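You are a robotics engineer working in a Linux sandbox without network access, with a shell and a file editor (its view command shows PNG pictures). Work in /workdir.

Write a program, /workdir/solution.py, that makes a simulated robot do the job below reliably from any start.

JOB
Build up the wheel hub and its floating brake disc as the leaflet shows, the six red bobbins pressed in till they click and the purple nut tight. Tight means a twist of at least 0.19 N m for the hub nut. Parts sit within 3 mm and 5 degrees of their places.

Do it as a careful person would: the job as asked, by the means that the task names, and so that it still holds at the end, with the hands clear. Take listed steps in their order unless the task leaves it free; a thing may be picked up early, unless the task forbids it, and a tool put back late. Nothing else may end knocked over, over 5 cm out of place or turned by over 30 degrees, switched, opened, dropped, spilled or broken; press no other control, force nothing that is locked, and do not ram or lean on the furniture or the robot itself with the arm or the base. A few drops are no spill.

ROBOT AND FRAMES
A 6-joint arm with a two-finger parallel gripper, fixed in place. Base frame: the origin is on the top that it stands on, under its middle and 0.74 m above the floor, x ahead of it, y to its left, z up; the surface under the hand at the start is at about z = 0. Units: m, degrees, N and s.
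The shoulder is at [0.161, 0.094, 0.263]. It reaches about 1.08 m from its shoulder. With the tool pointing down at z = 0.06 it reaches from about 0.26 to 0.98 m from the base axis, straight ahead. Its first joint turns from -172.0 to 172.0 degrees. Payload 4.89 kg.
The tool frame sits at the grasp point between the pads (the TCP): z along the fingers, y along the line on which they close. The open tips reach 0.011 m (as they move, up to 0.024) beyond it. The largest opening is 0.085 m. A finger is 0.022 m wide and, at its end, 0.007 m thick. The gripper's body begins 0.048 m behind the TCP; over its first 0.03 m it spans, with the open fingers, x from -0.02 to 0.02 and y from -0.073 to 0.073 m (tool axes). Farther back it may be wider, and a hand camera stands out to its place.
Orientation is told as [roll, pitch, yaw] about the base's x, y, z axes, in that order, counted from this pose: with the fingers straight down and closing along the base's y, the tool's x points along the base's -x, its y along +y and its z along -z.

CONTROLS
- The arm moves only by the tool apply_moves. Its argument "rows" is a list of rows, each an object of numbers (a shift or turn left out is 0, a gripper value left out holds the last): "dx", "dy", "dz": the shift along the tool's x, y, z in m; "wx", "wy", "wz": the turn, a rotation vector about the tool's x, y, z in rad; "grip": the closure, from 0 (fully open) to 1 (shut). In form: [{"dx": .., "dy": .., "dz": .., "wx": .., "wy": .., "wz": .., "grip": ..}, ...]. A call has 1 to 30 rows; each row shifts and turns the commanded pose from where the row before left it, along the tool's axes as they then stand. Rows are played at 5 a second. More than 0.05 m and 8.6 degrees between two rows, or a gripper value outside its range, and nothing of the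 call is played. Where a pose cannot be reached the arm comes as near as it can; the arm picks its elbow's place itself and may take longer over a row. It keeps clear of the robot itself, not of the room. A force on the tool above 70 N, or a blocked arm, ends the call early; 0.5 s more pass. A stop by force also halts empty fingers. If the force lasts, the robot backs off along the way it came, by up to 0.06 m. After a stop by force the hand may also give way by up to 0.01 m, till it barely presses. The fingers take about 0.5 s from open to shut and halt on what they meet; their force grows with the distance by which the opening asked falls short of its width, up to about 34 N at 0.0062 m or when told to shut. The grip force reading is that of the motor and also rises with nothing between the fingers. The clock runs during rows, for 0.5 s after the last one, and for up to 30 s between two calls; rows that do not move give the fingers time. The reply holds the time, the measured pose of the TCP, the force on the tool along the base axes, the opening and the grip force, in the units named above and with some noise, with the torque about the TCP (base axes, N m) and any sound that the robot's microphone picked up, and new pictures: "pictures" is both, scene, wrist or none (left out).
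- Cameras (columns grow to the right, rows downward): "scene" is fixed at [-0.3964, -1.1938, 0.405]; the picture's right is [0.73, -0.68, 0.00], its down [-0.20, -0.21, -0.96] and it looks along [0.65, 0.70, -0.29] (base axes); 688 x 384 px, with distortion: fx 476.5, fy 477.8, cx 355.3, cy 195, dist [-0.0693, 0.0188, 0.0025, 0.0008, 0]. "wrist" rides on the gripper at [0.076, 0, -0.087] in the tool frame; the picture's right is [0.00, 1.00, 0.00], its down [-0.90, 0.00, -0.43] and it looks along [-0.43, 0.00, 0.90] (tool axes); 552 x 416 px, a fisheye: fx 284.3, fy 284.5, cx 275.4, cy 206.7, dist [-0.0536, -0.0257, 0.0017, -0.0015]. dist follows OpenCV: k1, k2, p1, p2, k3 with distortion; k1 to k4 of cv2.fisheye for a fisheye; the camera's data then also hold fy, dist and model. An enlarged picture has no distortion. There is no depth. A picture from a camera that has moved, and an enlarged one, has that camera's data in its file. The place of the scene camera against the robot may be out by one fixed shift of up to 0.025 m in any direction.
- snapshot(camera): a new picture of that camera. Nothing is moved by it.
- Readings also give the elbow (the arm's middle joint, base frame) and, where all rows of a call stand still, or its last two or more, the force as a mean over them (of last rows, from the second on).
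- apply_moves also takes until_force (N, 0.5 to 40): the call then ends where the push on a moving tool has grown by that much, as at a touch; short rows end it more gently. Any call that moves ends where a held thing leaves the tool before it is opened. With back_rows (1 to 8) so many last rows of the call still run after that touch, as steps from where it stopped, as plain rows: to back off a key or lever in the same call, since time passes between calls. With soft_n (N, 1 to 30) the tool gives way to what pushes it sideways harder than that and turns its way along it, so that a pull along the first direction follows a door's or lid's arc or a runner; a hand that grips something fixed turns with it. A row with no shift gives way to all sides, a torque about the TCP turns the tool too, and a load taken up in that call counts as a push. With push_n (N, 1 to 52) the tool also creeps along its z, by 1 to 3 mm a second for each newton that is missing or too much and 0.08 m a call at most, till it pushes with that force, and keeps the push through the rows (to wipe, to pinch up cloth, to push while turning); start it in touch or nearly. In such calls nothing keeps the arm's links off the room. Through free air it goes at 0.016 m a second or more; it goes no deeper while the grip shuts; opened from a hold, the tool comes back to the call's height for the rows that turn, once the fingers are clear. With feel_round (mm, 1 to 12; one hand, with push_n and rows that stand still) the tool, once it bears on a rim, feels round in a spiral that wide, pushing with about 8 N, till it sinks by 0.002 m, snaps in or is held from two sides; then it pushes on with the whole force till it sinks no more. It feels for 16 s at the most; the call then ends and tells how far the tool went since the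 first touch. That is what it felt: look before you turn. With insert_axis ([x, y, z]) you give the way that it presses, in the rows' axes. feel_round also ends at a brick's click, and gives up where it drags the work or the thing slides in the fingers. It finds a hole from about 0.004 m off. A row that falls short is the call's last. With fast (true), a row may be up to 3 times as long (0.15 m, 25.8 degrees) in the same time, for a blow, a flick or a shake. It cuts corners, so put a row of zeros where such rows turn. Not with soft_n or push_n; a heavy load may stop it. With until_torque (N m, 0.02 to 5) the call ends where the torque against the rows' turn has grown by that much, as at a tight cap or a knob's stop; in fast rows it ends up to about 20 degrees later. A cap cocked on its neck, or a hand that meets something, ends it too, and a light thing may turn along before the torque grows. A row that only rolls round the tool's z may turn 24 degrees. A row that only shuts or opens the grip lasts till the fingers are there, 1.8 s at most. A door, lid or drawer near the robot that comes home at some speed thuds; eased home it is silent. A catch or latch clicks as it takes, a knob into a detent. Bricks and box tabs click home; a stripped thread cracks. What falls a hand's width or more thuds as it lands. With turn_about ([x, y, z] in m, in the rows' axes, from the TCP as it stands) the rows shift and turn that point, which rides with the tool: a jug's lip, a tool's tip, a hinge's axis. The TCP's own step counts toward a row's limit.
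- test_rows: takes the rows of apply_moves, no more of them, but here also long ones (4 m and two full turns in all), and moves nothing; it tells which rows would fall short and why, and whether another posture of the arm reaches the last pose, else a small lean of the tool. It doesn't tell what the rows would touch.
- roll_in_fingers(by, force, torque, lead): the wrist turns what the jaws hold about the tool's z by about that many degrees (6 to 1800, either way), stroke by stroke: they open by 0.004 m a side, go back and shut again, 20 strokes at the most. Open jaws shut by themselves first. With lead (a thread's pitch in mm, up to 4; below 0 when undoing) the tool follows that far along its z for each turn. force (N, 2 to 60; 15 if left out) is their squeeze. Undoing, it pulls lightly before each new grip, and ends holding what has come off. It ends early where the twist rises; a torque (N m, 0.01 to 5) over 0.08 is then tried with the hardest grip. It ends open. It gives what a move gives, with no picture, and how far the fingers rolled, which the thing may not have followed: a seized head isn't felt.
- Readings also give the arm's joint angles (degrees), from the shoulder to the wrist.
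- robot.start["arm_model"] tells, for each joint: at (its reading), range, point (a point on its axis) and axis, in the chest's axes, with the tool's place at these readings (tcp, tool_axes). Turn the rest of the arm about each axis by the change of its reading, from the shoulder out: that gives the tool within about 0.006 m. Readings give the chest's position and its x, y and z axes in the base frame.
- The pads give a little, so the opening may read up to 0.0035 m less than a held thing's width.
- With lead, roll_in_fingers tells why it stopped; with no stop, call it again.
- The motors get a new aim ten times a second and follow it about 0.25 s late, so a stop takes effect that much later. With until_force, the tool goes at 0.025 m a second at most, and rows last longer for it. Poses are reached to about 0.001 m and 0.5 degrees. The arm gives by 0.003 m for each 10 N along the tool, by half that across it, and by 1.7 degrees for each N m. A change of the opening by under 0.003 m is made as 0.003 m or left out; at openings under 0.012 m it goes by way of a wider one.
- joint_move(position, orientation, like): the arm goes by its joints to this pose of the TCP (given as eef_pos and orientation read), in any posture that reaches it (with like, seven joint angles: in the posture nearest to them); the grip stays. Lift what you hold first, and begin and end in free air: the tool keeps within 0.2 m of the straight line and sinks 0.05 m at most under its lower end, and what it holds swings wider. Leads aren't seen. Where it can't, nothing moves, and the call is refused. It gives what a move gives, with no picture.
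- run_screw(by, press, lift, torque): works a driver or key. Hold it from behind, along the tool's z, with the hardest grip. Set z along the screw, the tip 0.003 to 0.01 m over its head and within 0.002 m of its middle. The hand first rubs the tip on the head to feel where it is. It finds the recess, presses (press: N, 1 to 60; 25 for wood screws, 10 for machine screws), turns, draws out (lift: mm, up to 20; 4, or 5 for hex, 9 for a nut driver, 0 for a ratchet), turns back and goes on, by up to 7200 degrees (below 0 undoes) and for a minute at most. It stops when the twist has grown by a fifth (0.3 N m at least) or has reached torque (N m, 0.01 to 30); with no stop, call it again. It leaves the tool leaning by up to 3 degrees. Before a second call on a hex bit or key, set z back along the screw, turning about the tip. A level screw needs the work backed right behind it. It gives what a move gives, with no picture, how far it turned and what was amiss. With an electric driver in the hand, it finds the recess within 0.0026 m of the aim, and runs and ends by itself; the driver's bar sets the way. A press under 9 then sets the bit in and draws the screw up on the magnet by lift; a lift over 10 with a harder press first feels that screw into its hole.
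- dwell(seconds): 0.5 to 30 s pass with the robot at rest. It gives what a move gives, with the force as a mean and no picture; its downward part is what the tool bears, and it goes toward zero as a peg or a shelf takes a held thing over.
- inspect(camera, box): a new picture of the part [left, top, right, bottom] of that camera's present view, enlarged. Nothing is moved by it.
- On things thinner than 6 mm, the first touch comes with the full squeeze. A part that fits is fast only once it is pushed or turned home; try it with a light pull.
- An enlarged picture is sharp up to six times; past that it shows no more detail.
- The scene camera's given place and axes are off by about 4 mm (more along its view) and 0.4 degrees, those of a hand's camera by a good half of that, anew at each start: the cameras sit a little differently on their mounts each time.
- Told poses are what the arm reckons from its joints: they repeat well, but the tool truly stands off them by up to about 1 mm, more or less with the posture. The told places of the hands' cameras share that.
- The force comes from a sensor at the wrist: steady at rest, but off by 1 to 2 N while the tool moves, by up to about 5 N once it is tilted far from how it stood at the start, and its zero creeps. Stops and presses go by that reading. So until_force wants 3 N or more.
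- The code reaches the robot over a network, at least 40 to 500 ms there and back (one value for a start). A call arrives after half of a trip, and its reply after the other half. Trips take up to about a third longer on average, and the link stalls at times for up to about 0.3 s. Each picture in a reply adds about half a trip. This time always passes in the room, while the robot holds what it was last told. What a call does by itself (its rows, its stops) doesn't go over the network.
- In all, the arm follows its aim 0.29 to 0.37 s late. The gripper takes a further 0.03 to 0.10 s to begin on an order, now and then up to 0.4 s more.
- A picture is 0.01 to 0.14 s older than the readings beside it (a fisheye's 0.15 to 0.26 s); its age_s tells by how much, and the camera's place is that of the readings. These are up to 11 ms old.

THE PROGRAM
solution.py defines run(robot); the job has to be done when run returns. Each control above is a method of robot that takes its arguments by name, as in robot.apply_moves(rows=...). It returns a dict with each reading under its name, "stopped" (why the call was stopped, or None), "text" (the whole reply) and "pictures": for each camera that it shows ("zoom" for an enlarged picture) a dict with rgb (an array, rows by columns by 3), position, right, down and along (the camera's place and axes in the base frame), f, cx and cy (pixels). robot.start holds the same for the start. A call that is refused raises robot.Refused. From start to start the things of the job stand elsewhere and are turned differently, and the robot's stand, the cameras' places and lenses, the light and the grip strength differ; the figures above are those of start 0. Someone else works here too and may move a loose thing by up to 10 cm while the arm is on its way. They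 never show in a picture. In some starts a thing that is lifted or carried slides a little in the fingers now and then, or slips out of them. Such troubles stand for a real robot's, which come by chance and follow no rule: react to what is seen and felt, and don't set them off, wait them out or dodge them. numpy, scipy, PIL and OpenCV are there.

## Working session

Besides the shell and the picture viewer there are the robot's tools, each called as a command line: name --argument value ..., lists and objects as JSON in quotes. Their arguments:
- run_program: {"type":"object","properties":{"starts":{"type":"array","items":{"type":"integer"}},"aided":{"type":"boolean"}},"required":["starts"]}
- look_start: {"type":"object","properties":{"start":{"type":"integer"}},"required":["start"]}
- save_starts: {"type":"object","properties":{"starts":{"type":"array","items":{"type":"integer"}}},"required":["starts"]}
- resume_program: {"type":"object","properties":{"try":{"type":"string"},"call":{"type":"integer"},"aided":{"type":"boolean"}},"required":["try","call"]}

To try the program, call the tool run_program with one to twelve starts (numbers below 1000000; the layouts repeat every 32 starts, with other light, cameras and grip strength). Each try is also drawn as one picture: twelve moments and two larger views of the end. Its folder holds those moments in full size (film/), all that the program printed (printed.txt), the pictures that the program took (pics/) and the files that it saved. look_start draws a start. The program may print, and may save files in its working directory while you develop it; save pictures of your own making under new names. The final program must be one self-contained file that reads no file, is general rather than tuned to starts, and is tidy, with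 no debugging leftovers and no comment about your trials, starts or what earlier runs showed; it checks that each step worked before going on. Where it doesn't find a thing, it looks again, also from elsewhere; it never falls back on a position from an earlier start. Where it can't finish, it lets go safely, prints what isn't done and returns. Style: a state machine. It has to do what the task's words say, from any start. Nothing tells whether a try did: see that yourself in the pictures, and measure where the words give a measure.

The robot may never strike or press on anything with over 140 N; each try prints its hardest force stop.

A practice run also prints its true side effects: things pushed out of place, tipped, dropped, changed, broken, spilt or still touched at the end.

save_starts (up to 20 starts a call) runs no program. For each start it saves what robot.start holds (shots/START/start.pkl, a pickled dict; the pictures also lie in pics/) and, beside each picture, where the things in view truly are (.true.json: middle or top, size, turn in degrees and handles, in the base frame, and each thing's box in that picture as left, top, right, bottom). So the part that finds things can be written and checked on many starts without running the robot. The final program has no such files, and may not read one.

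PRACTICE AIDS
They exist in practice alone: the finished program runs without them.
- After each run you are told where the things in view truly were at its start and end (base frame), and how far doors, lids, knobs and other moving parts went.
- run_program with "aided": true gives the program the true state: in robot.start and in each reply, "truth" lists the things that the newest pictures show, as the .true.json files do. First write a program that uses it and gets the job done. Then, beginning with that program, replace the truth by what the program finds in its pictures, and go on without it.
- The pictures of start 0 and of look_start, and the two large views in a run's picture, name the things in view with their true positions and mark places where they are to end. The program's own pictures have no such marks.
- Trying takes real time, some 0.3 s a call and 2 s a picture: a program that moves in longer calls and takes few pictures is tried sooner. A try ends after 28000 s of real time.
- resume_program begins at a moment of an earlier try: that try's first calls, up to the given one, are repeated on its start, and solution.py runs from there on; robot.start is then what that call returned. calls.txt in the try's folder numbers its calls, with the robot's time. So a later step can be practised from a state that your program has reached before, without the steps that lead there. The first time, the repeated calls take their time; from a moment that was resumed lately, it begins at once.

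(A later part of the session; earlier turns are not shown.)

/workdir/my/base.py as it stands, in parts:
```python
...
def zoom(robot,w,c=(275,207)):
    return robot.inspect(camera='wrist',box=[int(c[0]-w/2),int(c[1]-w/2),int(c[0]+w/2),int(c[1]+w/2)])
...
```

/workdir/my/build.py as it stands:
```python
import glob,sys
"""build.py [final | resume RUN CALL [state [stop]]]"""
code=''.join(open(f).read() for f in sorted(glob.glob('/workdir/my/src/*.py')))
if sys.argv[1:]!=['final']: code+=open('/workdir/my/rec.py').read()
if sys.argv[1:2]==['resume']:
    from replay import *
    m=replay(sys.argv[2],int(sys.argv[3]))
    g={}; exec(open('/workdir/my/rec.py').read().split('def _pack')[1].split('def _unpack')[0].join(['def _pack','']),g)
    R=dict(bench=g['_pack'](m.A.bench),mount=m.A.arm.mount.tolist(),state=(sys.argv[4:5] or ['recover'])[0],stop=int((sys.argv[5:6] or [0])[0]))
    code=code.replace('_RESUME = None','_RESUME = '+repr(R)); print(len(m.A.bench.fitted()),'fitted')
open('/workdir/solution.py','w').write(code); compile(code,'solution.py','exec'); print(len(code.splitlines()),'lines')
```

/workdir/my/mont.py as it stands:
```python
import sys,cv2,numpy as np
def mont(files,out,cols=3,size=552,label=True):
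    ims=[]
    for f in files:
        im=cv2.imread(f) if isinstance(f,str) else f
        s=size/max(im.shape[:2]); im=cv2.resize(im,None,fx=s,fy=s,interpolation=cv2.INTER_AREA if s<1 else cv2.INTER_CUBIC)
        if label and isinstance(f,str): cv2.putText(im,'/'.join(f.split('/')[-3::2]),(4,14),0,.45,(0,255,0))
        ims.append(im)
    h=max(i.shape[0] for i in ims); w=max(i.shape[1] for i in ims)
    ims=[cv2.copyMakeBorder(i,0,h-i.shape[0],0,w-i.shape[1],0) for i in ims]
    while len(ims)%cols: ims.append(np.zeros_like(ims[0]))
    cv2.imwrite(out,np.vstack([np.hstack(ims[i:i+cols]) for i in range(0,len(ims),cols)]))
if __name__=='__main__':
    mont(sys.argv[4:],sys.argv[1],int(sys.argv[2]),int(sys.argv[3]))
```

```bash
cd /workdir && python3 my/build.py final && grep -nE "open\(|pickle|truth|import " solution.py; tail -5 solution.py; cp solution.py my/final_a.py
```

```text
1986 lines
6:import heapq
7:import itertools
8:import math
9:from collections import Counter
10:from dataclasses import dataclass, field
11:from functools import cached_property, lru_cache
13:import cv2
14:import numpy as np
15:from scipy.optimize import least_squares
16:from scipy.spatial.transform import Rotation
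        self.let_go_here(load)


def run(robot):
    Assembly(robot).run()
```

run_program --starts '[214,215,216,217,218,219,220,221,222,223]' --aided false

```text
start 214: the program ran to its end; ended at 1453 s after 690 calls; force stops 0; side effects: none; picture: runs/039_start214/film.png
truly, at the start (base frame, m): disc carrier middle [0.343, -0.668, 0.01], turned -176.0 degrees; floating brake disc middle [0.324, -0.173, 0.024], turned -104.0 degrees; toothed ring middle [0.288, -0.841, 0.005], turned 14.0 degrees; wheel bearing middle [0.196, -0.731, 0.005], turned -170.0 degrees; bearing spacer middle [0.391, -0.92, 0.008], turned 54.0 degrees; wheel bearing middle [0.495, -0.725, 0.005], turned -46.0 degrees; disc bobbin middle [0.319, -0.552, 0.01], turned -145.0 degrees; disc bobbin middle [0.108, -0.283, 0.01], turned -17.0 degrees; disc bobbin middle [0.371, -0.567, 0.01], turned 49.0 degrees; disc bobbin middle [0.049, -0.526, 0.01], turned -177.0 degrees; disc bobbin middle [0.054, -0.432, 0.01], turned -167.0 degrees; hub nut middle [0.509, -0.927, 0.006], turned -16.0 degrees; bobbin board middle [0.18, -0.46, 0.009], turned -90.0 degrees
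truly, at the end (base frame, m): disc carrier middle [0.33, -0.46, 0.046], turned 150.0 degrees; floating brake disc middle [0.33, -0.46, 0.043], turned -150.0 degrees; toothed ring middle [0.33, -0.46, 0.06], turned 15.0 degrees; wheel bearing middle [0.33, -0.46, 0.069], turned -169.0 degrees; bearing spacer middle [0.33, -0.46, 0.082], turned 57.0 degrees; wheel bearing middle [0.33, -0.46, 0.094], turned -46.0 degrees; disc bobbin middle [0.276, -0.492, 0.045], turned -144.0 degrees; disc bobbin middle [0.275, -0.429, 0.045], turned -22.0 degrees; disc bobbin middle [0.384, -0.428, 0.045], turned -6.0 degrees; disc bobbin middle [0.385, -0.491, 0.045], turned 140.0 degrees; disc bobbin middle [0.33, -0.397, 0.045], turned -118.0 degrees; disc bobbin middle [0.33, -0.523, 0.045], turned -166.0 degrees; hub nut middle [0.33, -0.46, 0.106], turned -17.0 degrees; leaflet middle [0.577, -0.437, 0.133], turned -89.0 degrees; bobbin board middle [0.18, -0.46, 0.009], turned -90.0 degrees; disc rest middle [0.325, -0.174, 0.011], turned -112.0 degrees
Hitch in examine: the bobbin is not where it was seen
The hub is built up: all six bobbins have clicked and the nut is tight.

start 215: the program ran to its end; ended at 1179 s after 626 calls; force stops 0; side effects: none; picture: runs/039_start215/film.png
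truly, at the start (base frame, m): disc carrier middle [0.682, -0.201, 0.01], turned 139.0 degrees; floating brake disc middle [0.285, 0.139, 0.024], turned -37.0 degrees; toothed ring middle [0.842, -0.446, 0.005], turned -43.0 degrees; wheel bearing middle [0.919, -0.15, 0.005], turned -169.0 degrees; bearing spacer middle [0.944, -0.316, 0.008], turned 112.0 degrees; wheel bearing middle [0.811, -0.335, 0.005], turned -82.0 degrees; disc bobbin middle [0.358, -0.243, 0.01], turned -77.0 degrees; disc bobbin middle [0.647, -0.018, 0.01], turned -128.0 degrees; disc bobbin middle [0.37, 0.005, 0.01], turned -15.0 degrees; disc bobbin middle [0.619, -0.046, 0.01], turned -85.0 degrees; disc bobbin middle [0.493, 0.054, 0.01], turned -95.0 degrees; disc bobbin middle [0.548, -0.274, 0.01], turned -173.0 degrees; hub nut middle [0.843, -0.103, 0.006], turned 113.0 degrees; leaflet middle [0.696, 0.129, 0.133], turned -44.0 degrees; disc rest middle [0.285, 0.139, 0.011], turned -45.0 degrees
truly, at the end (base frame, m): disc carrier middle [0.523, -0.057, 0.046], turned -165.0 degrees; floating brake disc middle [0.523, -0.057, 0.043], turned 15.0 degrees; toothed ring middle [0.524, -0.056, 0.06], turned -38.0 degrees; wheel bearing middle [0.523, -0.056, 0.094], turned -168.0 degrees; bearing spacer middle [0.523, -0.057, 0.082], turned 127.0 degrees; wheel bearing middle [0.523, -0.057, 0.069], turned -80.0 degrees; disc bobbin middle [0.462, -0.073, 0.045], turned -78.0 degrees; disc bobbin middle [0.568, -0.102, 0.045], turned -82.0 degrees; disc bobbin middle [0.479, -0.012, 0.045], turned -16.0 degrees; disc bobbin middle [0.54, 0.004, 0.045], turned -85.0 degrees; disc bobbin middle [0.584, -0.041, 0.045], turned -96.0 degrees; disc bobbin middle [0.507, -0.118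, 0.045], turned -159.0 degrees; hub nut middle [0.523, -0.057, 0.106], turned 124.0 degrees; leaflet middle [0.696, 0.129, 0.133], turned -44.0 degrees; bobbin board middle [0.417, -0.163, 0.009], turned -45.0 degrees; disc rest middle [0.286, 0.139, 0.011], turned -45.0 degrees
The hub is built up: all six bobbins have clicked and the nut is tight.

start 216: the program ran to its end; ended at 1208 s after 564 calls; force stops 0; side effects: none; picture: runs/039_start216/film.png
truly, at the start (base frame, m): disc carrier middle [0.131, 0.665, 0.01], turned 52.0 degrees; floating brake disc middle [-0.136, 0.278, 0.024], turned 45.0 degrees; toothed ring middle [0.272, 0.595, 0.005], turned 58.0 degrees; wheel bearing middle [0.391, 0.868, 0.005], turned -97.0 degrees; bearing spacer middle [0.192, 0.552, 0.008], turned -64.0 degrees; wheel bearing middle [0.407, 0.663, 0.005], turned 41.0 degrees; disc bobbin middle [0.002, 0.371, 0.01], turned -67.0 degrees; disc bobbin middle [0.257, 0.614, 0.019], turned 8.0 degrees; disc bobbin middle [0.305, 0.395, 0.01], turned -154.0 degrees; disc bobbin middle [-0.01, 0.442, 0.01], turned -117.0 degrees; disc bobbin middle [0.019, 0.234, 0.01], turned -114.0 degrees; disc bobbin middle [0.223, 0.359, 0.01], turned 110.0 degrees; hub nut middle [0.276, 0.795, 0.006], turned 57.0 degrees; bobbin board middle [0.163, 0.417, 0.009], turned 45.0 degrees
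truly, at the end (base frame, m): disc carrier middle [0.057, 0.523, 0.046], turned 45.0 degrees; floating brake disc middle [0.057, 0.523, 0.043], turned 105.0 degrees; toothed ring middle [0.057, 0.523, 0.06], turned 52.0 degrees; wheel bearing middle [0.057, 0.524, 0.094], turned -96.0 degrees; bearing spacer middle [0.057, 0.523, 0.082], turned -62.0 degrees; wheel bearing middle [0.056, 0.523, 0.069], turned 40.0 degrees; disc bobbin middle [0.012, 0.479, 0.045], turned -67.0 degrees; disc bobbin middle [0.102, 0.568, 0.045], turned 7.0 degrees; disc bobbin middle [-0.004, 0.54, 0.045], turned -154.0 degrees; disc bobbin middle [0.073, 0.462, 0.045], turned -118.0 degrees; disc bobbin middle [0.041, 0.584, 0.045], turned -68.0 degrees; disc bobbin middle [0.117, 0.507, 0.045], turned 139.0 degrees; hub nut middle [0.057, 0.523, 0.106], turned 65.0 degrees; bobbin board middle [0.163, 0.417, 0.009], turned 45.0 degrees; disc rest middle [-0.135, 0.278, 0.011], turned 37.0 degrees
The hub is built up: all six bobbins have clicked and the nut is tight.

start 217: the program ran to its end; ended at 1498 s after 691 calls; force stops 0; side effects: none; picture: runs/039_start217/film.png
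truly, at the start (base frame, m): disc carrier middle [0.704, 0.421, 0.01], turned 81.0 degrees; floating brake disc middle [0.1, 0.256, 0.024], turned 11.0 degrees; toothed ring middle [0.313, 0.017, 0.005], turned -118.0 degrees; wheel bearing middle [0.875, 0.226, 0.005], turned -108.0 degrees; bearing spacer middle [0.747, 0.269, 0.008], turned -118.0 degrees; wheel bearing middle [0.543, -0.027, 0.005], turned -124.0 degrees; disc bobbin middle [0.419, 0.223, 0.018], turned 72.0 degrees; disc bobbin middle [0.505, 0.084, 0.01], turned -11.0 degrees; disc bobbin middle [0.618, 0.257, 0.01], turned -40.0 degrees; disc bobbin middle [0.317, 0.277, 0.01], turned -175.0 degrees; disc bobbin middle [0.244, 0.075, 0.01], turned 93.0 degrees; disc bobbin middle [0.465, 0.263, 0.018], turned 77.0 degrees; hub nut middle [0.838, 0.329, 0.006], turned 19.0 degrees; leaflet middle [0.376, 0.51, 0.133], turned 1.0 degrees; bobbin board middle [0.41, 0.13, 0.009], turned 0.0 degrees
truly, at the end (base frame, m): disc carrier middle [0.41, 0.28, 0.046], turned 120.0 degrees; floating brake disc middle [0.41, 0.28, 0.043], turned 0.0 degrees; toothed ring middle [0.41, 0.28, 0.06], turned -109.0 degrees; wheel bearing middle [0.41, 0.28, 0.094], turned -106.0 degrees; bearing spacer middle [0.41, 0.28, 0.082], turned -118.0 degrees; wheel bearing middle [0.41, 0.28, 0.069], turned -122.0 degrees; disc bobbin middle [0.378, 0.225, 0.045], turned 72.0 degrees; disc bobbin middle [0.441, 0.225, 0.045], turned -8.0 degrees; disc bobbin middle [0.473, 0.28, 0.045], turned -40.0 degrees; disc bobbin middle [0.379, 0.335, 0.045], turned 173.0 degrees; disc bobbin middle [0.347, 0.28, 0.045], turned 138.0 degrees; disc bobbin middle [0.442, 0.334, 0.045], turned 58.0 degrees; hub nut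 middle [0.41, 0.28, 0.106], turned 20.0 degrees; leaflet middle [0.376, 0.51, 0.133], turned 1.0 degrees; bobbin board middle [0.41, 0.13, 0.009], turned 0.0 degrees; disc rest middle [0.1, 0.256, 0.011], turned 3.0 degrees
Hitch in examine: the bobbin is not where it was seen
The hub is built up: all six bobbins have clicked and the nut is tight.

start 218: the program ran to its end; ended at 1136 s after 540 calls; force stops 0; side effects: none; picture: runs/039_start218/film.png
truly, at the start (base frame, m): disc carrier middle [0.725, -0.173, 0.01], turned -31.0 degrees; floating brake disc middle [0.286, 0.117, 0.024], turned -53.0 degrees; toothed ring middle [0.802, -0.325, 0.005], turned -140.0 degrees; wheel bearing middle [0.46, -0.303, 0.005], turned -140.0 degrees; bearing spacer middle [0.864, -0.092, 0.008], turned -31.0 degrees; wheel bearing middle [0.557, -0.486, 0.005], turned -47.0 degrees; disc bobbin middle [0.408, -0.042, 0.008], turned 42.0 degrees; disc bobbin middle [0.635, -0.024, 0.01], turned 25.0 degrees; disc bobbin middle [0.594, -0.133, 0.01], turned -26.0 degrees; disc bobbin middle [0.464, -0.035, 0.018], turned 32.0 degrees; disc bobbin middle [0.608, -0.303, 0.01], turned -125.0 degrees; disc bobbin middle [0.61, -0.211, 0.01], turned -109.0 degrees; hub nut middle [0.978, -0.187, 0.006], turned -18.0 degrees; bobbin board middle [0.417, -0.163, 0.009], turned -45.0 degrees
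truly, at the end (base frame, m): disc carrier middle [0.523, -0.057, 0.046], turned -45.0 degrees; floating brake disc middle [0.524, -0.057, 0.043], turned 15.0 degrees; toothed ring middle [0.802, -0.325, 0.005], turned -140.0 degrees; wheel bearing middle [0.46, -0.303, 0.005], turned -140.0 degrees; bearing spacer middle [0.864, -0.092, 0.008], turned -31.0 degrees; wheel bearing middle [0.557, -0.486, 0.005], turned -47.0 degrees; disc bobbin middle [0.333, -0.289, 0.009], turned 42.0 degrees; disc bobbin middle [0.727, -0.041, 0.008], turned -113.0 degrees; disc bobbin middle [0.674, -0.234, 0.009], turned -161.0 degrees; disc bobbin middle [0.539, 0.004, 0.045], turned 32.0 degrees; disc bobbin middle [0.608, -0.303, 0.01], turned -125.0 degrees; disc bobbin middle [0.568, -0.101, 0.045], turned -109.0 degrees; hub nut middle [0.978, -0.187, 0.006], turned -18.0 degrees; bobbin board middle [0.417, -0.163, 0.009], turned -45.0 degrees; disc rest middle [0.286, 0.117, 0.011], turned -61.0 degrees; leaflet middle [0.706, 0.126, 0.133], turned -45.0 degrees
Hitch in carry: the bobbin slipped out of the fingers
Hitch in carry: the bobbin slipped out of the fingers
Hitch in lift: the carrier slipped out of the fingers
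Hitch in approach: there is no way to take the bobbin
Hitch in approach: there is no way to take the bobbin
Hitch in approach: there is no way to take the bobbin
Hitch in approach: there is no way to take the bobbin
Hitch in approach: there is no way to take the bobbin
Hitch in approach: there is no way to take the bobbin
Hitch in approach: there is no way to take the bobbin
Not finished: there is no way to take the bobbin. Not fitted: bobbin, bobbin, bobbin, bobbin, toothed ring, bearing, spacer, bearing, nut.

start 219: the program ran to its end; ended at 1290 s after 651 calls; force stops 0; side effects: none; picture: runs/039_start219/film.png
truly, at the start (base frame, m): disc carrier middle [0.39, -0.638, 0.01], turned -77.0 degrees; floating brake disc middle [0.241, -0.11, 0.024], turned -101.0 degrees; toothed ring middle [0.258, -0.526, 0.005], turned 84.0 degrees; wheel bearing middle [0.121, -0.619, 0.005], turned -154.0 degrees; bearing spacer middle [0.144, -0.717, 0.008], turned 80.0 degrees; wheel bearing middle [0.257, -0.716, 0.005], turned -161.0 degrees; disc bobbin middle [0.338, -0.263, 0.01], turned 103.0 degrees; disc bobbin middle [0.129, -0.428, 0.01], turned 112.0 degrees; disc bobbin middle [0.119, -0.497, 0.01], turned 30.0 degrees; disc bobbin middle [0.256, -0.416, 0.018], turned 86.0 degrees; disc bobbin middle [0.39, -0.301, 0.008], turned -109.0 degrees; disc bobbin middle [0.153, -0.797, 0.01], turned 14.0 degrees; hub nut middle [0.528, -0.732, 0.006], turned -109.0 degrees; leaflet middle [0.589, -0.41, 0.133], turned -90.0 degrees
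truly, at the end (base frame, m): disc carrier middle [0.33, -0.41, 0.046], turned -90.0 degrees; floating brake disc middle [0.33, -0.41, 0.043], turned -30.0 degrees; toothed ring middle [0.33, -0.41, 0.06], turned 88.0 degrees; wheel bearing middle [0.33, -0.41, 0.069], turned -155.0 degrees; bearing spacer middle [0.33, -0.41, 0.082], turned 77.0 degrees; wheel bearing middle [0.33, -0.41, 0.094], turned -161.0 degrees; disc bobbin middle [0.33, -0.347, 0.045], turned 103.0 degrees; disc bobbin middle [0.276, -0.379, 0.045], turned 110.0 degrees; disc bobbin middle [0.276, -0.442, 0.045], turned 31.0 degrees; disc bobbin middle [0.33, -0.473, 0.045], turned 85.0 degrees; disc bobbin middle [0.385, -0.379, 0.045], turned 175.0 degrees; disc bobbin middle [0.385, -0.442, 0.045], turned 20.0 degrees; hub nut middle [0.33, -0.41, 0.106], turned -99.0 degrees; bobbin board middle [0.18, -0.41, 0.009], turned -90.0 degrees; disc rest middle [0.241, -0.11, 0.011], turned -109.0 degrees; leaflet middle [0.589, -0.41, 0.133], turned -90.0 degrees
Hitch in examine: the bobbin is not where it was seen
The hub is built up: all six bobbins have clicked and the nut is tight.

start 220: the program ran to its end; ended at 1271 s after 637 calls; force stops 0; side effects: none; picture: runs/039_start220/film.png
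truly, at the start (base frame, m): disc carrier middle [0.381, -0.71, 0.01], turned -50.0 degrees; floating brake disc middle [0.323, -0.175, 0.024], turned -112.0 degrees; toothed ring middle [0.098, -0.654, 0.005], turned 7.0 degrees; wheel bearing middle [0.428, -0.929, 0.005], turned -163.0 degrees; bearing spacer middle [0.239, -0.676, 0.008], turned -113.0 degrees; wheel bearing middle [0.161, -0.864, 0.005], turned -128.0 degrees; disc bobbin middle [0.346, -0.393, 0.018], turned 120.0 degrees; disc bobbin middle [0.435, -0.345, 0.01], turned 136.0 degrees; disc bobbin middle [0.35, -0.35, 0.01], turned 78.0 degrees; disc bobbin middle [0.106, -0.45, 0.01], turned 144.0 degrees; disc bobbin middle [0.368, -0.555, 0.01], turned 135.0 degrees; disc bobbin middle [0.119, -0.658, 0.019], turned -66.0 degrees; hub nut middle [0.558, -0.743, 0.006], turned -10.0 degrees; bobbin board middle [0.18, -0.46, 0.009], turned -90.0 degrees
truly, at the end (base frame, m): disc carrier middle [0.33, -0.46, 0.046], turned -89.0 degrees; floating brake disc middle [0.33, -0.46, 0.043], turned -29.0 degrees; toothed ring middle [0.33, -0.46, 0.06], turned 1.0 degrees; wheel bearing middle [0.33, -0.46, 0.094], turned -162.0 degrees; bearing spacer middle [0.33, -0.46, 0.082], turned -113.0 degrees; wheel bearing middle [0.33, -0.46, 0.069], turned -127.0 degrees; disc bobbin middle [0.331, -0.523, 0.045], turned 121.0 degrees; disc bobbin middle [0.384, -0.428, 0.045], turned 138.0 degrees; disc bobbin middle [0.329, -0.397, 0.045], turned 79.0 degrees; disc bobbin middle [0.275, -0.429, 0.045], turned 144.0 degrees; disc bobbin middle [0.385, -0.491, 0.045], turned -43.0 degrees; disc bobbin middle [0.276, -0.492, 0.045], turned -64.0 degrees; hub nut middle [0.33, -0.46, 0.106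], turned 0.0 degrees; bobbin board middle [0.18, -0.46, 0.009], turned -90.0 degrees; disc rest middle [0.323, -0.175, 0.011], turned -120.0 degrees; leaflet middle [0.589, -0.46, 0.133], turned -90.0 degrees
Hitch in examine: the bobbin is not where it was seen
The hub is built up: all six bobbins have clicked and the nut is tight.

start 221: the program ran to its end; ended at 1277 s after 640 calls; force stops 0; side effects: none; picture: runs/039_start221/film.png
truly, at the start (base frame, m): disc carrier middle [0.276, -0.644, 0.01], turned 167.0 degrees; floating brake disc middle [0.239, -0.165, 0.024], turned -101.0 degrees; toothed ring middle [0.234, -0.819, 0.005], turned -122.0 degrees; wheel bearing middle [0.101, -0.902, 0.005], turned -157.0 degrees; bearing spacer middle [0.152, -0.629, 0.008], turned 3.0 degrees; wheel bearing middle [0.445, -0.761, 0.005], turned 23.0 degrees; disc bobbin middle [0.011, -0.686, 0.01], turned -130.0 degrees; disc bobbin middle [0.336, -0.52, 0.01], turned -153.0 degrees; disc bobbin middle [-0.03, -0.484, 0.01], turned -29.0 degrees; disc bobbin middle [0.094, -0.788, 0.01], turned 98.0 degrees; disc bobbin middle [0.153, -0.702, 0.01], turned 63.0 degrees; disc bobbin middle [0.146, -0.34, 0.01], turned -158.0 degrees; hub nut middle [0.41, -0.932, 0.006], turned 18.0 degrees
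truly, at the end (base frame, m): disc carrier middle [0.23, -0.46, 0.046], turned 150.0 degrees; floating brake disc middle [0.23, -0.46, 0.043], turned -90.0 degrees; toothed ring middle [0.23, -0.46, 0.06], turned -114.0 degrees; wheel bearing middle [0.23, -0.46, 0.094], turned -156.0 degrees; bearing spacer middle [0.23, -0.46, 0.082], turned 3.0 degrees; wheel bearing middle [0.23, -0.46, 0.069], turned 21.0 degrees; disc bobbin middle [0.175, -0.491, 0.045], turned -126.0 degrees; disc bobbin middle [0.285, -0.429, 0.045], turned -152.0 degrees; disc bobbin middle [0.176, -0.428, 0.045], turned -60.0 degrees; disc bobbin middle [0.284, -0.492, 0.045], turned 97.0 degrees; disc bobbin middle [0.23, -0.523, 0.045], turned 63.0 degrees; disc bobbin middle [0.231, -0.397, 0.045], turned -159.0 degrees; hub nut middle [0.23, -0.46, 0.106], turned 19.0 degrees; leaflet middle [0.486, -0.462, 0.133], turned -93.0 degrees; bobbin board middle [0.08, -0.46, 0.009], turned -90.0 degrees; disc rest middle [0.239, -0.151, 0.011], turned -105.0 degrees
Hitch in carry: the brake disc has turned in the fingers
The hub is built up: all six bobbins have clicked and the nut is tight.

start 222: the program ran to its end; ended at 1204 s after 619 calls; force stops 0; side effects: none; picture: runs/039_start222/film.png
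truly, at the start (base frame, m): disc carrier middle [0.729, -0.202, 0.01], turned -131.0 degrees; floating brake disc middle [0.306, 0.144, 0.024], turned -41.0 degrees; toothed ring middle [0.59, -0.161, 0.005], turned -25.0 degrees; wheel bearing middle [0.491, -0.34, 0.005], turned 60.0 degrees; bearing spacer middle [0.644, -0.344, 0.008], turned -13.0 degrees; wheel bearing middle [0.569, -0.469, 0.005], turned 156.0 degrees; disc bobbin middle [0.309, -0.202, 0.01], turned 57.0 degrees; disc bobbin middle [0.483, -0.155, 0.01], turned 100.0 degrees; disc bobbin middle [0.591, 0.056, 0.01], turned -26.0 degrees; disc bobbin middle [0.456, 0.076, 0.01], turned 81.0 degrees; disc bobbin middle [0.831, -0.29, 0.01], turned 28.0 degrees; disc bobbin middle [0.394, -0.241, 0.01], turned -53.0 degrees; hub nut middle [0.928, -0.202, 0.006], turned -176.0 degrees; bobbin board middle [0.417, -0.163, 0.009], turned -45.0 degrees
truly, at the end (base frame, m): disc carrier middle [0.523, -0.057, 0.046], turned -165.0 degrees; floating brake disc middle [0.524, -0.057, 0.043], turned 15.0 degrees; toothed ring middle [0.523, -0.057, 0.06], turned -21.0 degrees; wheel bearing middle [0.523, -0.056, 0.069], turned 61.0 degrees; bearing spacer middle [0.524, -0.057, 0.082], turned -9.0 degrees; wheel bearing middle [0.523, -0.057, 0.094], turned 153.0 degrees; disc bobbin middle [0.54, 0.004, 0.045], turned 87.0 degrees; disc bobbin middle [0.507, -0.118, 0.045], turned 117.0 degrees; disc bobbin middle [0.584, -0.04, 0.045], turned -26.0 degrees; disc bobbin middle [0.479, -0.012, 0.045], turned 96.0 degrees; disc bobbin middle [0.568, -0.101, 0.045], turned 74.0 degrees; disc bobbin middle [0.462, -0.073, 0.045], turned -53.0 degrees; hub nut middle [0.523, -0.057, 0.106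], turned 179.0 degrees; bobbin board middle [0.417, -0.163, 0.009], turned -45.0 degrees; disc rest middle [0.307, 0.145, 0.011], turned -49.0 degrees; leaflet middle [0.706, 0.126, 0.133], turned -45.0 degrees
Hitch in lift: the brake disc slipped out of the fingers
The hub is built up: all six bobbins have clicked and the nut is tight.

start 223: the program ran to its end; ended at 1503 s after 781 calls; force stops 0; side effects: none; picture: runs/039_start223/film.png
truly, at the start (base frame, m): disc carrier middle [0.327, -0.638, 0.01], turned -99.0 degrees; floating brake disc middle [0.272, -0.173, 0.024], turned -111.0 degrees; toothed ring middle [0.116, -0.785, 0.005], turned 11.0 degrees; wheel bearing middle [0.104, -0.691, 0.005], turned 60.0 degrees; bearing spacer middle [0.12, -0.907, 0.008], turned 22.0 degrees; wheel bearing middle [0.284, -0.903, 0.005], turned 105.0 degrees; disc bobbin middle [0.185, -0.473, 0.01], turned -166.0 degrees; disc bobbin middle [0.319, -0.347, 0.01], turned -19.0 degrees; disc bobbin middle [0.371, -0.484, 0.008], turned -99.0 degrees; disc bobbin middle [0.365, -0.337, 0.01], turned 49.0 degrees; disc bobbin middle [-0.009, -0.406, 0.01], turned -167.0 degrees; disc bobbin middle [0.322, -0.749, 0.01], turned -73.0 degrees; hub nut middle [0.551, -0.86, 0.006], turned -80.0 degrees; leaflet middle [0.539, -0.46, 0.133], turned -90.0 degrees; disc rest middle [0.272, -0.173, 0.011], turned -119.0 degrees
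truly, at the end (base frame, m): disc carrier middle [0.28, -0.46, 0.046], turned -90.0 degrees; floating brake disc middle [0.28, -0.461, 0.043], turned -30.0 degrees; toothed ring middle [0.28, -0.46, 0.06], turned 15.0 degrees; wheel bearing middle [0.28, -0.46, 0.069], turned 60.0 degrees; bearing spacer middle [0.28, -0.46, 0.082], turned 22.0 degrees; wheel bearing middle [0.28, -0.46, 0.094], turned 105.0 degrees; disc bobbin middle [0.226, -0.492, 0.045], turned -167.0 degrees; disc bobbin middle [0.28, -0.397, 0.045], turned -139.0 degrees; disc bobbin middle [0.225, -0.429, 0.045], turned -175.0 degrees; disc bobbin middle [0.334, -0.429, 0.045], turned 36.0 degrees; disc bobbin middle [0.335, -0.492, 0.045], turned -138.0 degrees; disc bobbin middle [0.28, -0.523, 0.045], turned -73.0 degrees; hub nut middle [0.28, -0.46, 0.106], turned -69.0 degrees; bobbin board middle [0.13, -0.46, 0.009], turned -90.0 degrees; disc rest middle [0.272, -0.173, 0.011], turned -119.0 degrees; leaflet middle [0.539, -0.46, 0.133], turned -90.0 degrees
Hitch in carry: the bobbin slipped out of the fingers
Hitch in carry: the brake disc has turned in the fingers
Hitch in lift: the brake disc slipped out of the fingers
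The hub is built up: all six bobbins have clicked and the nut is tight.
```

View /workdir/runs/039_start218/film.png

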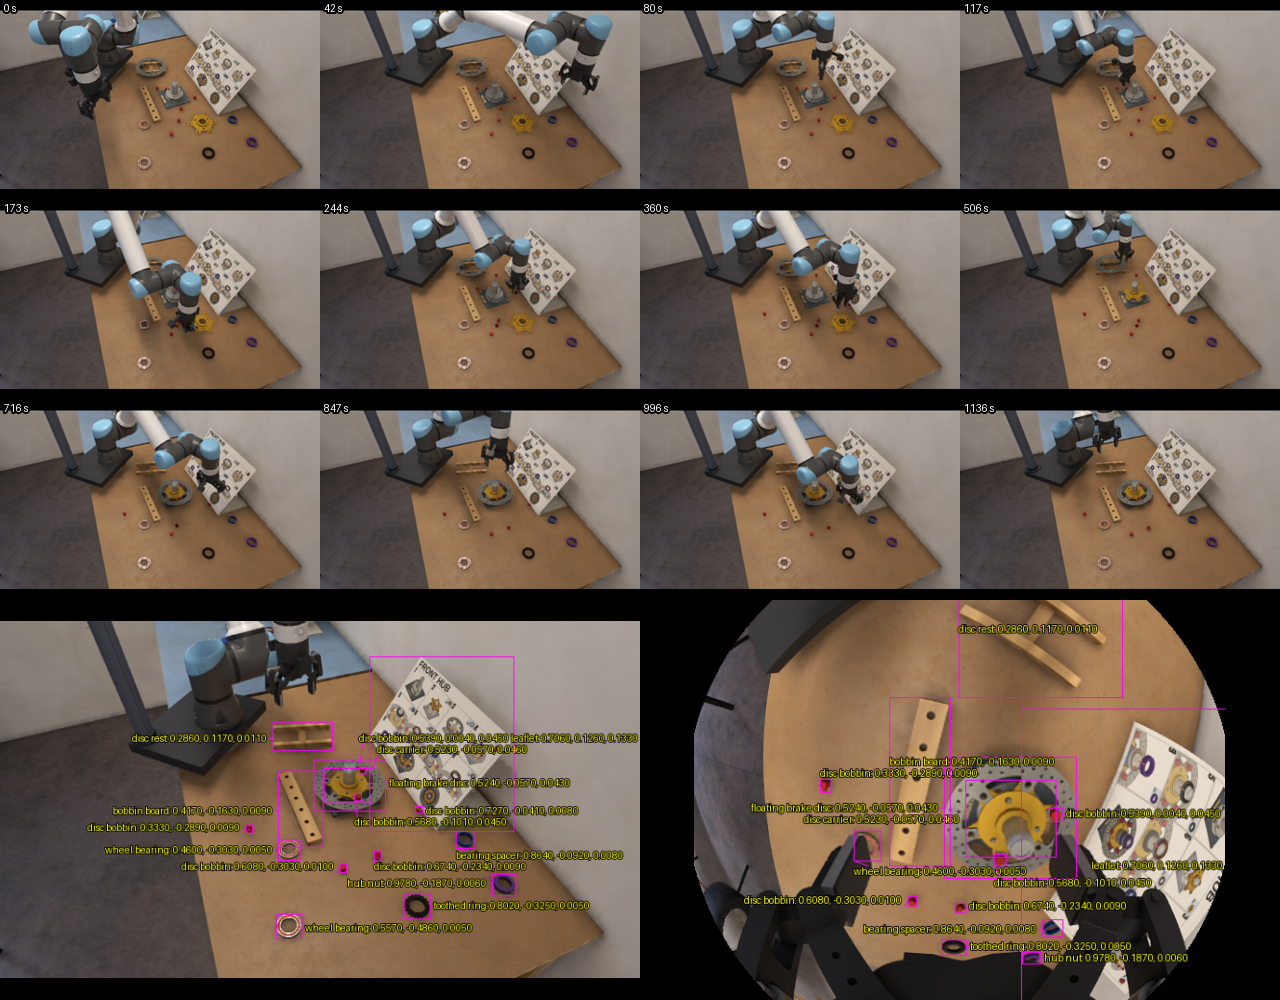

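```bash
cd /workdir; ls runs/039_start218 runs/039_start218/pics | head -30; cat my/rec.py my/replay.py my/dev.py; tail -30 runs/039_start218/calls.txt | cut -c1-200
```

```text
runs/039_start218:
calls.txt
film
film.png
pics
printed.txt
solution.py

runs/039_start218/pics:
000_scene.json
000_scene.png
000_wrist.json
000_wrist.png
006_wrist.json
006_wrist.png
011_wrist.json
011_wrist.png
015_wrist.json
015_wrist.png
018_wrist.json
018_wrist.png
022_wrist.json
022_wrist.png
025_wrist.json
025_wrist.png
029_wrist.json
029_wrist.png
033_zoom.json
033_zoom.png
038_zoom.json


# ======================= development only =======================
import pickle as _pk, time as _tm
_RESUME = None
_TRUTH = []
def _ps(p): return f"({p.p[0]*1000:.1f},{p.p[1]*1000:.1f},{p.p[2]*1000:.1f})y{p.yaw:.1f}t{p.tilt:.1f}"
class _Rec:
    def __init__(s, robot):
        s.r, s.start, s.Refused, s.log, s.n, s.t = robot, robot.start, robot.Refused, [], 0, 0
        s.keep('start', {}, robot.start)
    def keep(s, name, kw, r):
        q = dict(r); q['pictures'] = {c: {k: v for k, v in p.items() if k != 'rgb'} for c, p in (r.get('pictures') or {}).items()}
        s.log.append((name, kw, q))
    def __getattr__(s, name):
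        def call(**kw):
            r = getattr(s.r, name)(**kw); s.keep(name, kw, r); s.n += 1; s.t = r.get('time', s.t)
            if r.get('truth') and r.get('pictures'): _TRUTH[:] = r['truth']
            heard = [l for l in r['text'].splitlines() if l.startswith('heard')]
            if name == 'test_rows':
                pass
            elif r.get('stopped') or heard or name == 'roll_in_fingers':
                print(f"      #{s.n} p={r['eef_pos']} F={r['contact_force']} M={r['moment']}", (r['stopped'] or '')[:70], *heard)
            return r
        return call
def _wrap():
    g = globals()
    def state(name):
        f = getattr(Assembly, name)
        def w(self):
            t = _tm.process_time(); n = self.robot.n
            if name not in ('choose', 'accept', 'pick', 'lift', 'report'): print(f"#{n} {self.robot.t:.0f}s {name} {self.part.shape.name if self.part else ''}")
            r = f(self)
            if name == 'calibrate': print('   hub', _ps(self.bench.hub), 'mount', (self.arm.mount[:3]*1000).round(1), np.degrees(self.arm.mount[3:]).round(2))
            if name == 'take_stock':
                inv = self.bench.hub.inverse()
                print('  ', ' '.join(f"{p.shape.name[:4]}{(p.pose.p*1000).round().astype(int).tolist()}".replace(', ', ',') for p in self.bench.loose()))
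                print('  ', *[f"{k.name} {_ps(inv @ v)}" for k, v in self.bench.furniture.items()])
            if name == 'approach' and r == self.pick: print(f"   {'tow' if isinstance(self.errand, Towing) else 'fit' if self.errand.spots is None else 'park'} lean {lean_of(self.berth.tool):.0f} yaw {self.berth.tool.yaw:.0f} open {self.berth.opening*1000:.0f} cost {self.berth.cost:.0f}")
            if name in ('lower', 'park'): print('   left at', _ps(self.part.pose), 'goal', _ps(self.goal))
            if _tm.process_time() - t > 12: print(f'   cpu {_tm.process_time() - t:.0f}s')
            return r
        w.__name__ = name; setattr(Assembly, name, w)
    for name in 'seek_hub survey calibrate take_stock search choose examine approach pick lift tow carry lower park press tighten accept recover withdraw report'.split(): state(name)
    def fit(name):
        f = g[name]
        def w(views, shape, pose, *a, **k):
            r = f(views, shape, pose, *a, **k)
            d = (r[0].p - pose.p) * 1000
            e = ''
            mid = r[0](Z * shape.height / 2)
            T = [t for t in _TRUTH if shape.name.split()[-1] in t['name'] and ('spacer' in t['name']) == (shape is SPACER) and math.dist(t['centre'], mid) < 0.03]
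            if T:
                t = min(T, key=lambda t: math.dist(t['centre'], mid)); e = f" err={((mid - t['centre']) * 1000).round(1).tolist()}".replace(', ', ',')
            print(f"   {name[:3]} {shape.name[:4]} {_ps(r[0])} d={d.round(1).tolist()} a={angle_between(r[0].axis, pose.axis):.1f} s={r[1]:.2f}".replace(', ', ',') + e)
            if _HOOK: _HOOK(name, views, shape, pose, r, a, k)
            return r
        g[name] = w
    fit('recognise'); fit('refit')
    f = Assembly.sight
    def sight(self, goal):
        r = f(self, goal); print('   sight', ((r.p - goal.p) * 1000).round(2)); return r
    Assembly.sight = sight
_HOOK = None
_wrap()
def _pack(b):
    P = lambda p: (p.p.tolist(), p.R.tolist())
    return (P(b.hub), {k.name: P(v) for k, v in b.furniture.items()}, [(p.shape.name, P(p.pose), p.examined, p.fitted) for p in b.parts], b.edge.tolist())
def _unpack(s):
    S = {v.name: v for v in globals().values() if isinstance(v, Shape)}; P = lambda p: Pose(p[0], np.array(p[1]))
    return Bench(P(s[0]), {S[k]: P(v) for k, v in s[1].items()}, [Part(S[n], P(p), e, f) for n, p, e, f in s[2]], np.array(s[3], np.float32))
def _begin(r):
    A = Assembly(r)
    if _RESUME:
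        A.bench, A.calibrated = _unpack(_RESUME['bench']), True
        A.arm.mount[:] = _RESUME['mount']
        A.seek_hub = getattr(A, _RESUME['state'])
        if _RESUME.get('stop'):
            acc = A.accept
            def accept():
                n = acc(); return A.report if len(A.bench.fitted()) >= _RESUME['stop'] else n
            A.accept = accept
    return A
def run(robot):
    import sys, io
    if _RESUME:
        s = dict(robot.dwell(seconds=0.5)); s['pictures'] = robot.snapshot(camera='wrist')['pictures']; robot.start = s
    r = _Rec(robot)
    out, sys.stdout = sys.stdout, io.StringIO()
    try: _begin(r).run()
    finally:
        t, sys.stdout = sys.stdout.getvalue(), out
        open('dev.txt', 'w').write(t)
        print(' | '.join(l[9:70] if l[0] == 'H' else l[:60] for l in t.splitlines() if l[:1] in 'HNT' and l)[-500:])
        _pk.dump(r.log, open('log.pkl', 'wb'))
"""replay.py RUN [src]: feeds a try's replies to its own solution.py (or to the present source); keeps every fit in FITS."""
from dev import *
import io,contextlib,os
class End(Exception): pass
def load_log(run):
    log=pickle.load(open(f'/workdir/runs/{run}/log.pkl','rb'))
    files=sorted(glob.glob(f'/workdir/runs/{run}/pics/*.png'),key=lambda f:(int(os.path.basename(f).split('_')[0]),f))
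    it=iter(files)
    for n,(name,kw,r) in enumerate(log):
        for c in sorted(r['pictures']):
            f=next(it); assert f.endswith(c+'.png'),(f,c,n); r['pictures'][c]['file']=f
    return log
def with_rgb(r):
    for p in r['pictures'].values():
        if 'rgb' not in p: p['rgb']=cv2.imread(p['file'])[...,::-1].copy()
    return r
class Replay:
    class Refused(Exception): pass
    def __init__(s,log,upto): s.log,s.n,s.upto=log,0,upto; s.start=with_rgb(log[0][2])
    def __getattr__(s,name):
        def call(**kw):
            s.n+=1
            if s.n>=len(s.log) or s.n>s.upto: raise End('end')
            if s.log[s.n][0]!=name: raise End(f'out of step at {s.n}: {name} vs {s.log[s.n][0]}')
            return with_rgb(s.log[s.n][2])
        return call
def replay(run,upto=10**6,present=False,quiet=True):
    src=''.join(open(f).read() for f in sorted(glob.glob('/workdir/my/src/*.py')))+open('/workdir/my/rec.py').read() if present else open(f'/workdir/runs/{run}/solution.py').read()
    m=types.ModuleType('rp'); sys.modules['rp']=m; exec(compile(src,'rp.py','exec'),m.__dict__)
    m.FITS=[]; rec=m._Rec(Replay(load_log(run),upto)); m._HOOK=lambda *a:m.FITS.append((rec.n,)+a)
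    m.A=m._begin(rec) if hasattr(m,"_begin") else m.Assembly(rec)
    with contextlib.redirect_stdout(io.StringIO() if quiet else sys.stdout):
        try: m.A.run()
        except Exception as e: print(repr(e),file=sys.stderr)
    return m
def views_at(run,ns,mount=None):
    """the pictures of these calls as views of the present source"""
    log=load_log(run); out=[]
    if mount is None:
        t=re.search(r'mount \[(.*?)\] \[(.*?)\]',open(glob.glob(f'/workdir/runs/{run}/[dp][er][vi]*.txt')[0]).read()); mount=np.r_[np.array(t[1].split(),float)/1000,np.radians(np.array(t[2].split(),float))]
    for n in ns:
        r=[x[2] for x in log[:n+1] if 'eef_pos' in x[2] and x[0]=='apply_moves' or x[0] in('start','roll_in_fingers')][-1]
        out.append(View(list(with_rgb(log[n][2])['pictures'].values())[-1],tool_of(r),r['opening'],mount))
    return out
def pics(run): return [(n,os.path.basename(p['file'])) for n,(a,k,r) in enumerate(load_log(run)) for p in r['pictures'].values()]
def calls(run,a,b):
    for n,(name,kw,r) in enumerate(load_log(run)):
        if a<=n<=b:
            if name=='apply_moves':
                rows=kw['rows']; s=sum(np.array([x.get(k,0) for k in('dx','dy','dz')]) for x in rows)*1000
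                print(n,len(rows),s.round(1),rows[0].get('grip',''),kw.get('until_force',''),r['eef_pos'],r['orientation'],r['contact_force'],r['opening'],r['grasp_force'],(r['stopped'] or '')[:40])
            else: print(n,name)
def overlay(m,fits,out='my/a.png',cols=4,size=400):
    ims=[]
    for n,name,views,shape,pose,r,a,k in fits:
        sh=getattr(sol,[x for x in dir(sol) if isinstance(getattr(sol,x),Shape) and getattr(sol,x).name==shape.name][0])
        for v in views:
            im=draw(v,[(sh,r[0])]); cv2.putText(im,f'#{n} {name} {r[1]:.2f}',(6,22),0,.7,(255,255,255),2); ims.append(im)
    mont(ims,out,cols,size)
import sys,glob,pickle,json,types,re
sys.path.insert(0,'/workdir/my')
import numpy as np,cv2
np.set_printoptions(precision=4,suppress=True,linewidth=200)
src=''.join(open(f).read() for f in sorted(glob.glob('/workdir/my/src/*.py')))
sol=types.ModuleType('sol'); sys.modules['sol']=sol
import linecache; linecache.cache['sol.py']=(len(src),None,src.splitlines(True),'sol.py')
exec(compile(src,'sol.py','exec'),sol.__dict__)
from sol import *
from mont import mont
from base import rot_of
def tool_of(r): return Pose(r['eef_pos'],rot_of(r['orientation']))
def view_of(r,cam='wrist',mount=np.zeros(6),pic=None): return View(pic or r['pictures'][cam],tool_of(r),r['opening'],mount)
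def draw(v,items=(),mask=True):
    im=(255*(v.rgb[...,::-1]/255)**.75).astype(np.uint8).copy()
    if mask: im[v.usable<.5]=im[v.usable<.5]//2+np.array([60,0,0],np.uint8)
    for sh,pose in items:
        P=pose(sh.outline[:,:3]) if sh is not BOBBIN else pose(np.vstack([circle(8.5,19)[:,:3],circle(8.5,10)[:,:3],circle(4.8,1,count=20)[:,:3]]))
        for u,o in zip(v.project(P),v.sees(P,placed(sh.solids,pose))):
            if abs(u).max()<3000: cv2.circle(im,tuple(int(round(c*16)) for c in u),14,(0,255,0) if o else (255,0,255),-1,cv2.LINE_AA,4)
    return im
NAMES={'disc carrier':CARRIER,'floating brake disc':DISC,'toothed ring':TOOTHED_RING,'wheel bearing':BEARING,'bearing spacer':SPACER,'disc bobbin':BOBBIN,'hub nut':NUT}
def truth_of(i):
    T={}
    L=json.load(open(f'/workdir/shots/{i}/pics/000_scene.true.json'))['things']+json.load(open(f'/workdir/shots/{i}/pics/000_wrist.true.json'))['things']
    for f in glob.glob(f'/workdir/runs/014_start{i}/survey.pkl'):
        for r in pickle.load(open(f,'rb')): L+=r['truth']
    for x in L: T[x['name'],tuple(x['centre'])]=x
    return list(T.values())
def ps(p): return f"({p.p[0]*1000:.1f},{p.p[1]*1000:.1f},{p.p[2]*1000:.1f}) yaw {p.yaw:.1f} tilt {p.tilt:.1f}"
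def unpack(v):
    rgb,p,R,f,c,model,dist,tp,tR,op,mount=v
    return View(dict(rgb=rgb,position=p,right=R[:,0],down=R[:,1],along=R[:,2],f=f[0],fy=f[1],cx=c[0],cy=c[1],model=model,dist=dist),Pose(tp,tR),op,mount)
def solids_of(L): return [Solid(a,b,c,Pose(p,R)) for a,b,c,p,R in L]
SH={s.name:s for s in (CARRIER,DISC,BOBBIN,TOOTHED_RING,BEARING,SPACER,NUT)}
511 1073.1 s test_rows
512 1078.3 s apply_moves
513 1078.5 s snapshot
514 1079.0 s test_rows
515 1082.2 s apply_moves
516 1082.4 s snapshot
517 1082.9 s test_rows
518 1086.9 s apply_moves
519 1087.1 s snapshot
520 1087.5 s test_rows
521 1090.8 s apply_moves
522 1091.0 s snapshot
523 1091.3 s test_rows
524 1095.2 s apply_moves
525 1096.8 s apply_moves
526 1097.0 s snapshot
527 1097.4 s test_rows
528 1101.2 s apply_moves
529 1101.4 s snapshot
530 1112.3 s test_rows
531 1116.1 s apply_moves
532 1117.7 s apply_moves
533 1117.9 s inspect
534 1118.3 s test_rows
535 1123.7 s apply_moves
536 1123.9 s inspect
537 1130.1 s apply_moves
538 1130.5 s test_rows
539 1134.5 s apply_moves
540 1136.1 s apply_moves
```

```bash
cd /workdir && ls runs/039_start218/pics/*zoom.png | tail -14 && python3 - <<'EOF'
import sys,glob,cv2
sys.path.insert(0,'my')
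from mont import mont
fs=sorted(glob.glob('runs/039_start218/pics/*zoom.png'))[-8:]
mont([cv2.imread(f) for f in fs],'my/a.png',4,320)
EOF
cat runs/039_start218/pics/536_zoom.json | head -60 | tr -d ' \n'
```

```text
runs/039_start218/pics/426_zoom.png
runs/039_start218/pics/435_zoom.png
runs/039_start218/pics/446_zoom.png
runs/039_start218/pics/449_zoom.png
runs/039_start218/pics/474_zoom.png
runs/039_start218/pics/477_zoom.png
runs/039_start218/pics/501_zoom.png
runs/039_start218/pics/505_zoom.png
runs/039_start218/pics/531_zoom.png
runs/039_start218/pics/534_zoom.png
runs/039_start218/pics/559_zoom.png
runs/039_start218/pics/562_zoom.png
runs/039_start218/pics/587_zoom.png
runs/039_start218/pics/590_zoom.pngcat: runs/039_start218/pics/536_zoom.json: No such file or directory
```

View /workdir/my/a.png

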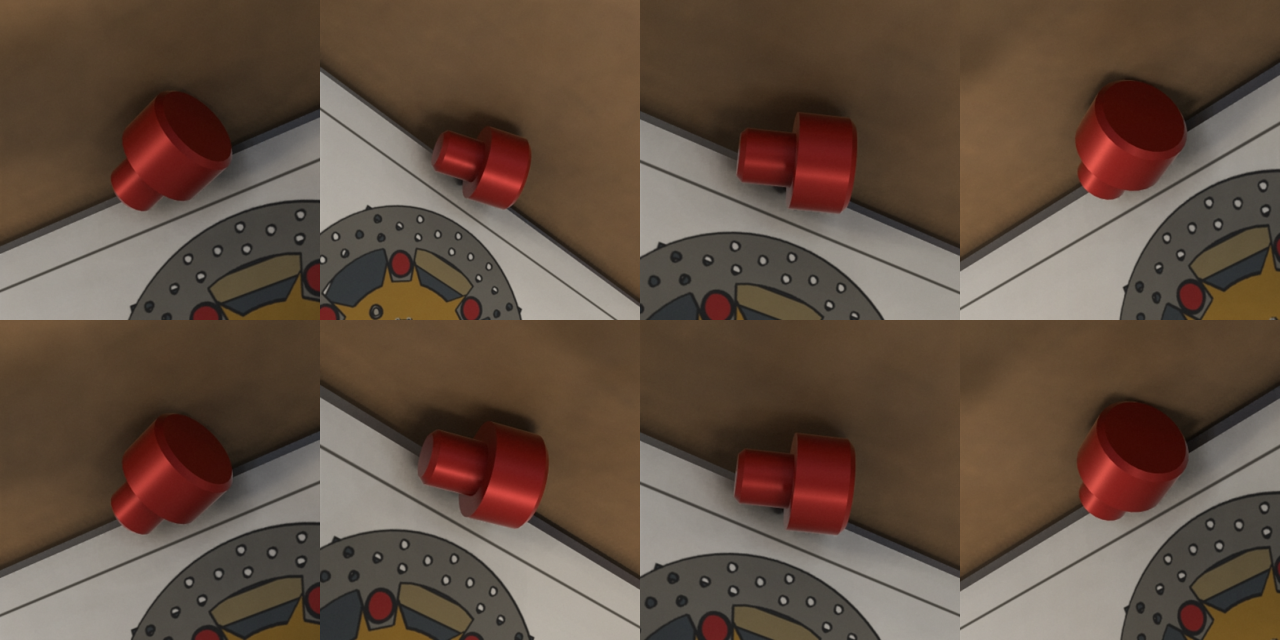

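```bash
cd /workdir && python3 - <<'EOF'
import sys,glob,cv2,os,re
sys.path.insert(0,'my')
from mont import mont
ims=[]
for s in (214,217,219,220):
    fs=sorted(glob.glob(f'runs/039_start{s}/pics/*.png'),key=lambda f:int(os.path.basename(f).split('_')[0]))
    seq=''.join('z' if 'zoom' in f else 'w' for f in fs)
    print(s,seq)
    for m in list(re.finditer('z+w{5,}',seq))[:]:
        e=m.start()+m.group().count('z')
        for f in fs[e-4:e]:
            im=cv2.imread(f); cv2.putText(im,f'{s} {os.path.basename(f)}',(6,30),0,1,(255,255,255),2); ims.append(im)
mont(ims,'my/a.png',4,280); print(len(ims))
EOF
```

```text
214 wwwwwwwwwzzzzzzzzzzzzzzzzwwwwwwzzzzzzzzzzwzwzzzzzzzzzzzzzzzzzzzzzzzzzzzzzzzzzzzzzzzzzzzzzzzzzzzzzzzzzzzzzzzzzzzzzzzzzzzzzzzz
217 wwwwwwwwwzzzzzzzzzzzzzzzzwwwwwwzzzzzzzzzzwzwzzzzzzzzzzzzzzzzzzzzzzzzzzzzzzzzzzzzzzzzzzzzzzzzzzzzzzzzzzzzzzzzzzzzzzzzzzzzz
219 wwwwwwwwwzzzzzzzzzzzzwwwwwwzzzzzzzzzzzzzzzzzzwzwzzzzzzzzzzzzzzzzzzzzzzzzzzzzzzzzzzzzzzzzzzzzzzzzzzzzzzzzzzzzzzzzzzzz
220 wwwwwwwwwzzzzzzzzzzzzwwwwwwzzzzzzzzzzzzzzwzwzzzzzzzzzzzzzzzzzzzzzzzzzzzzzzzzzzzzzzzzzzzzzzzzzzzzzzzzzzzzzzzzzzzzzzzz
16
```

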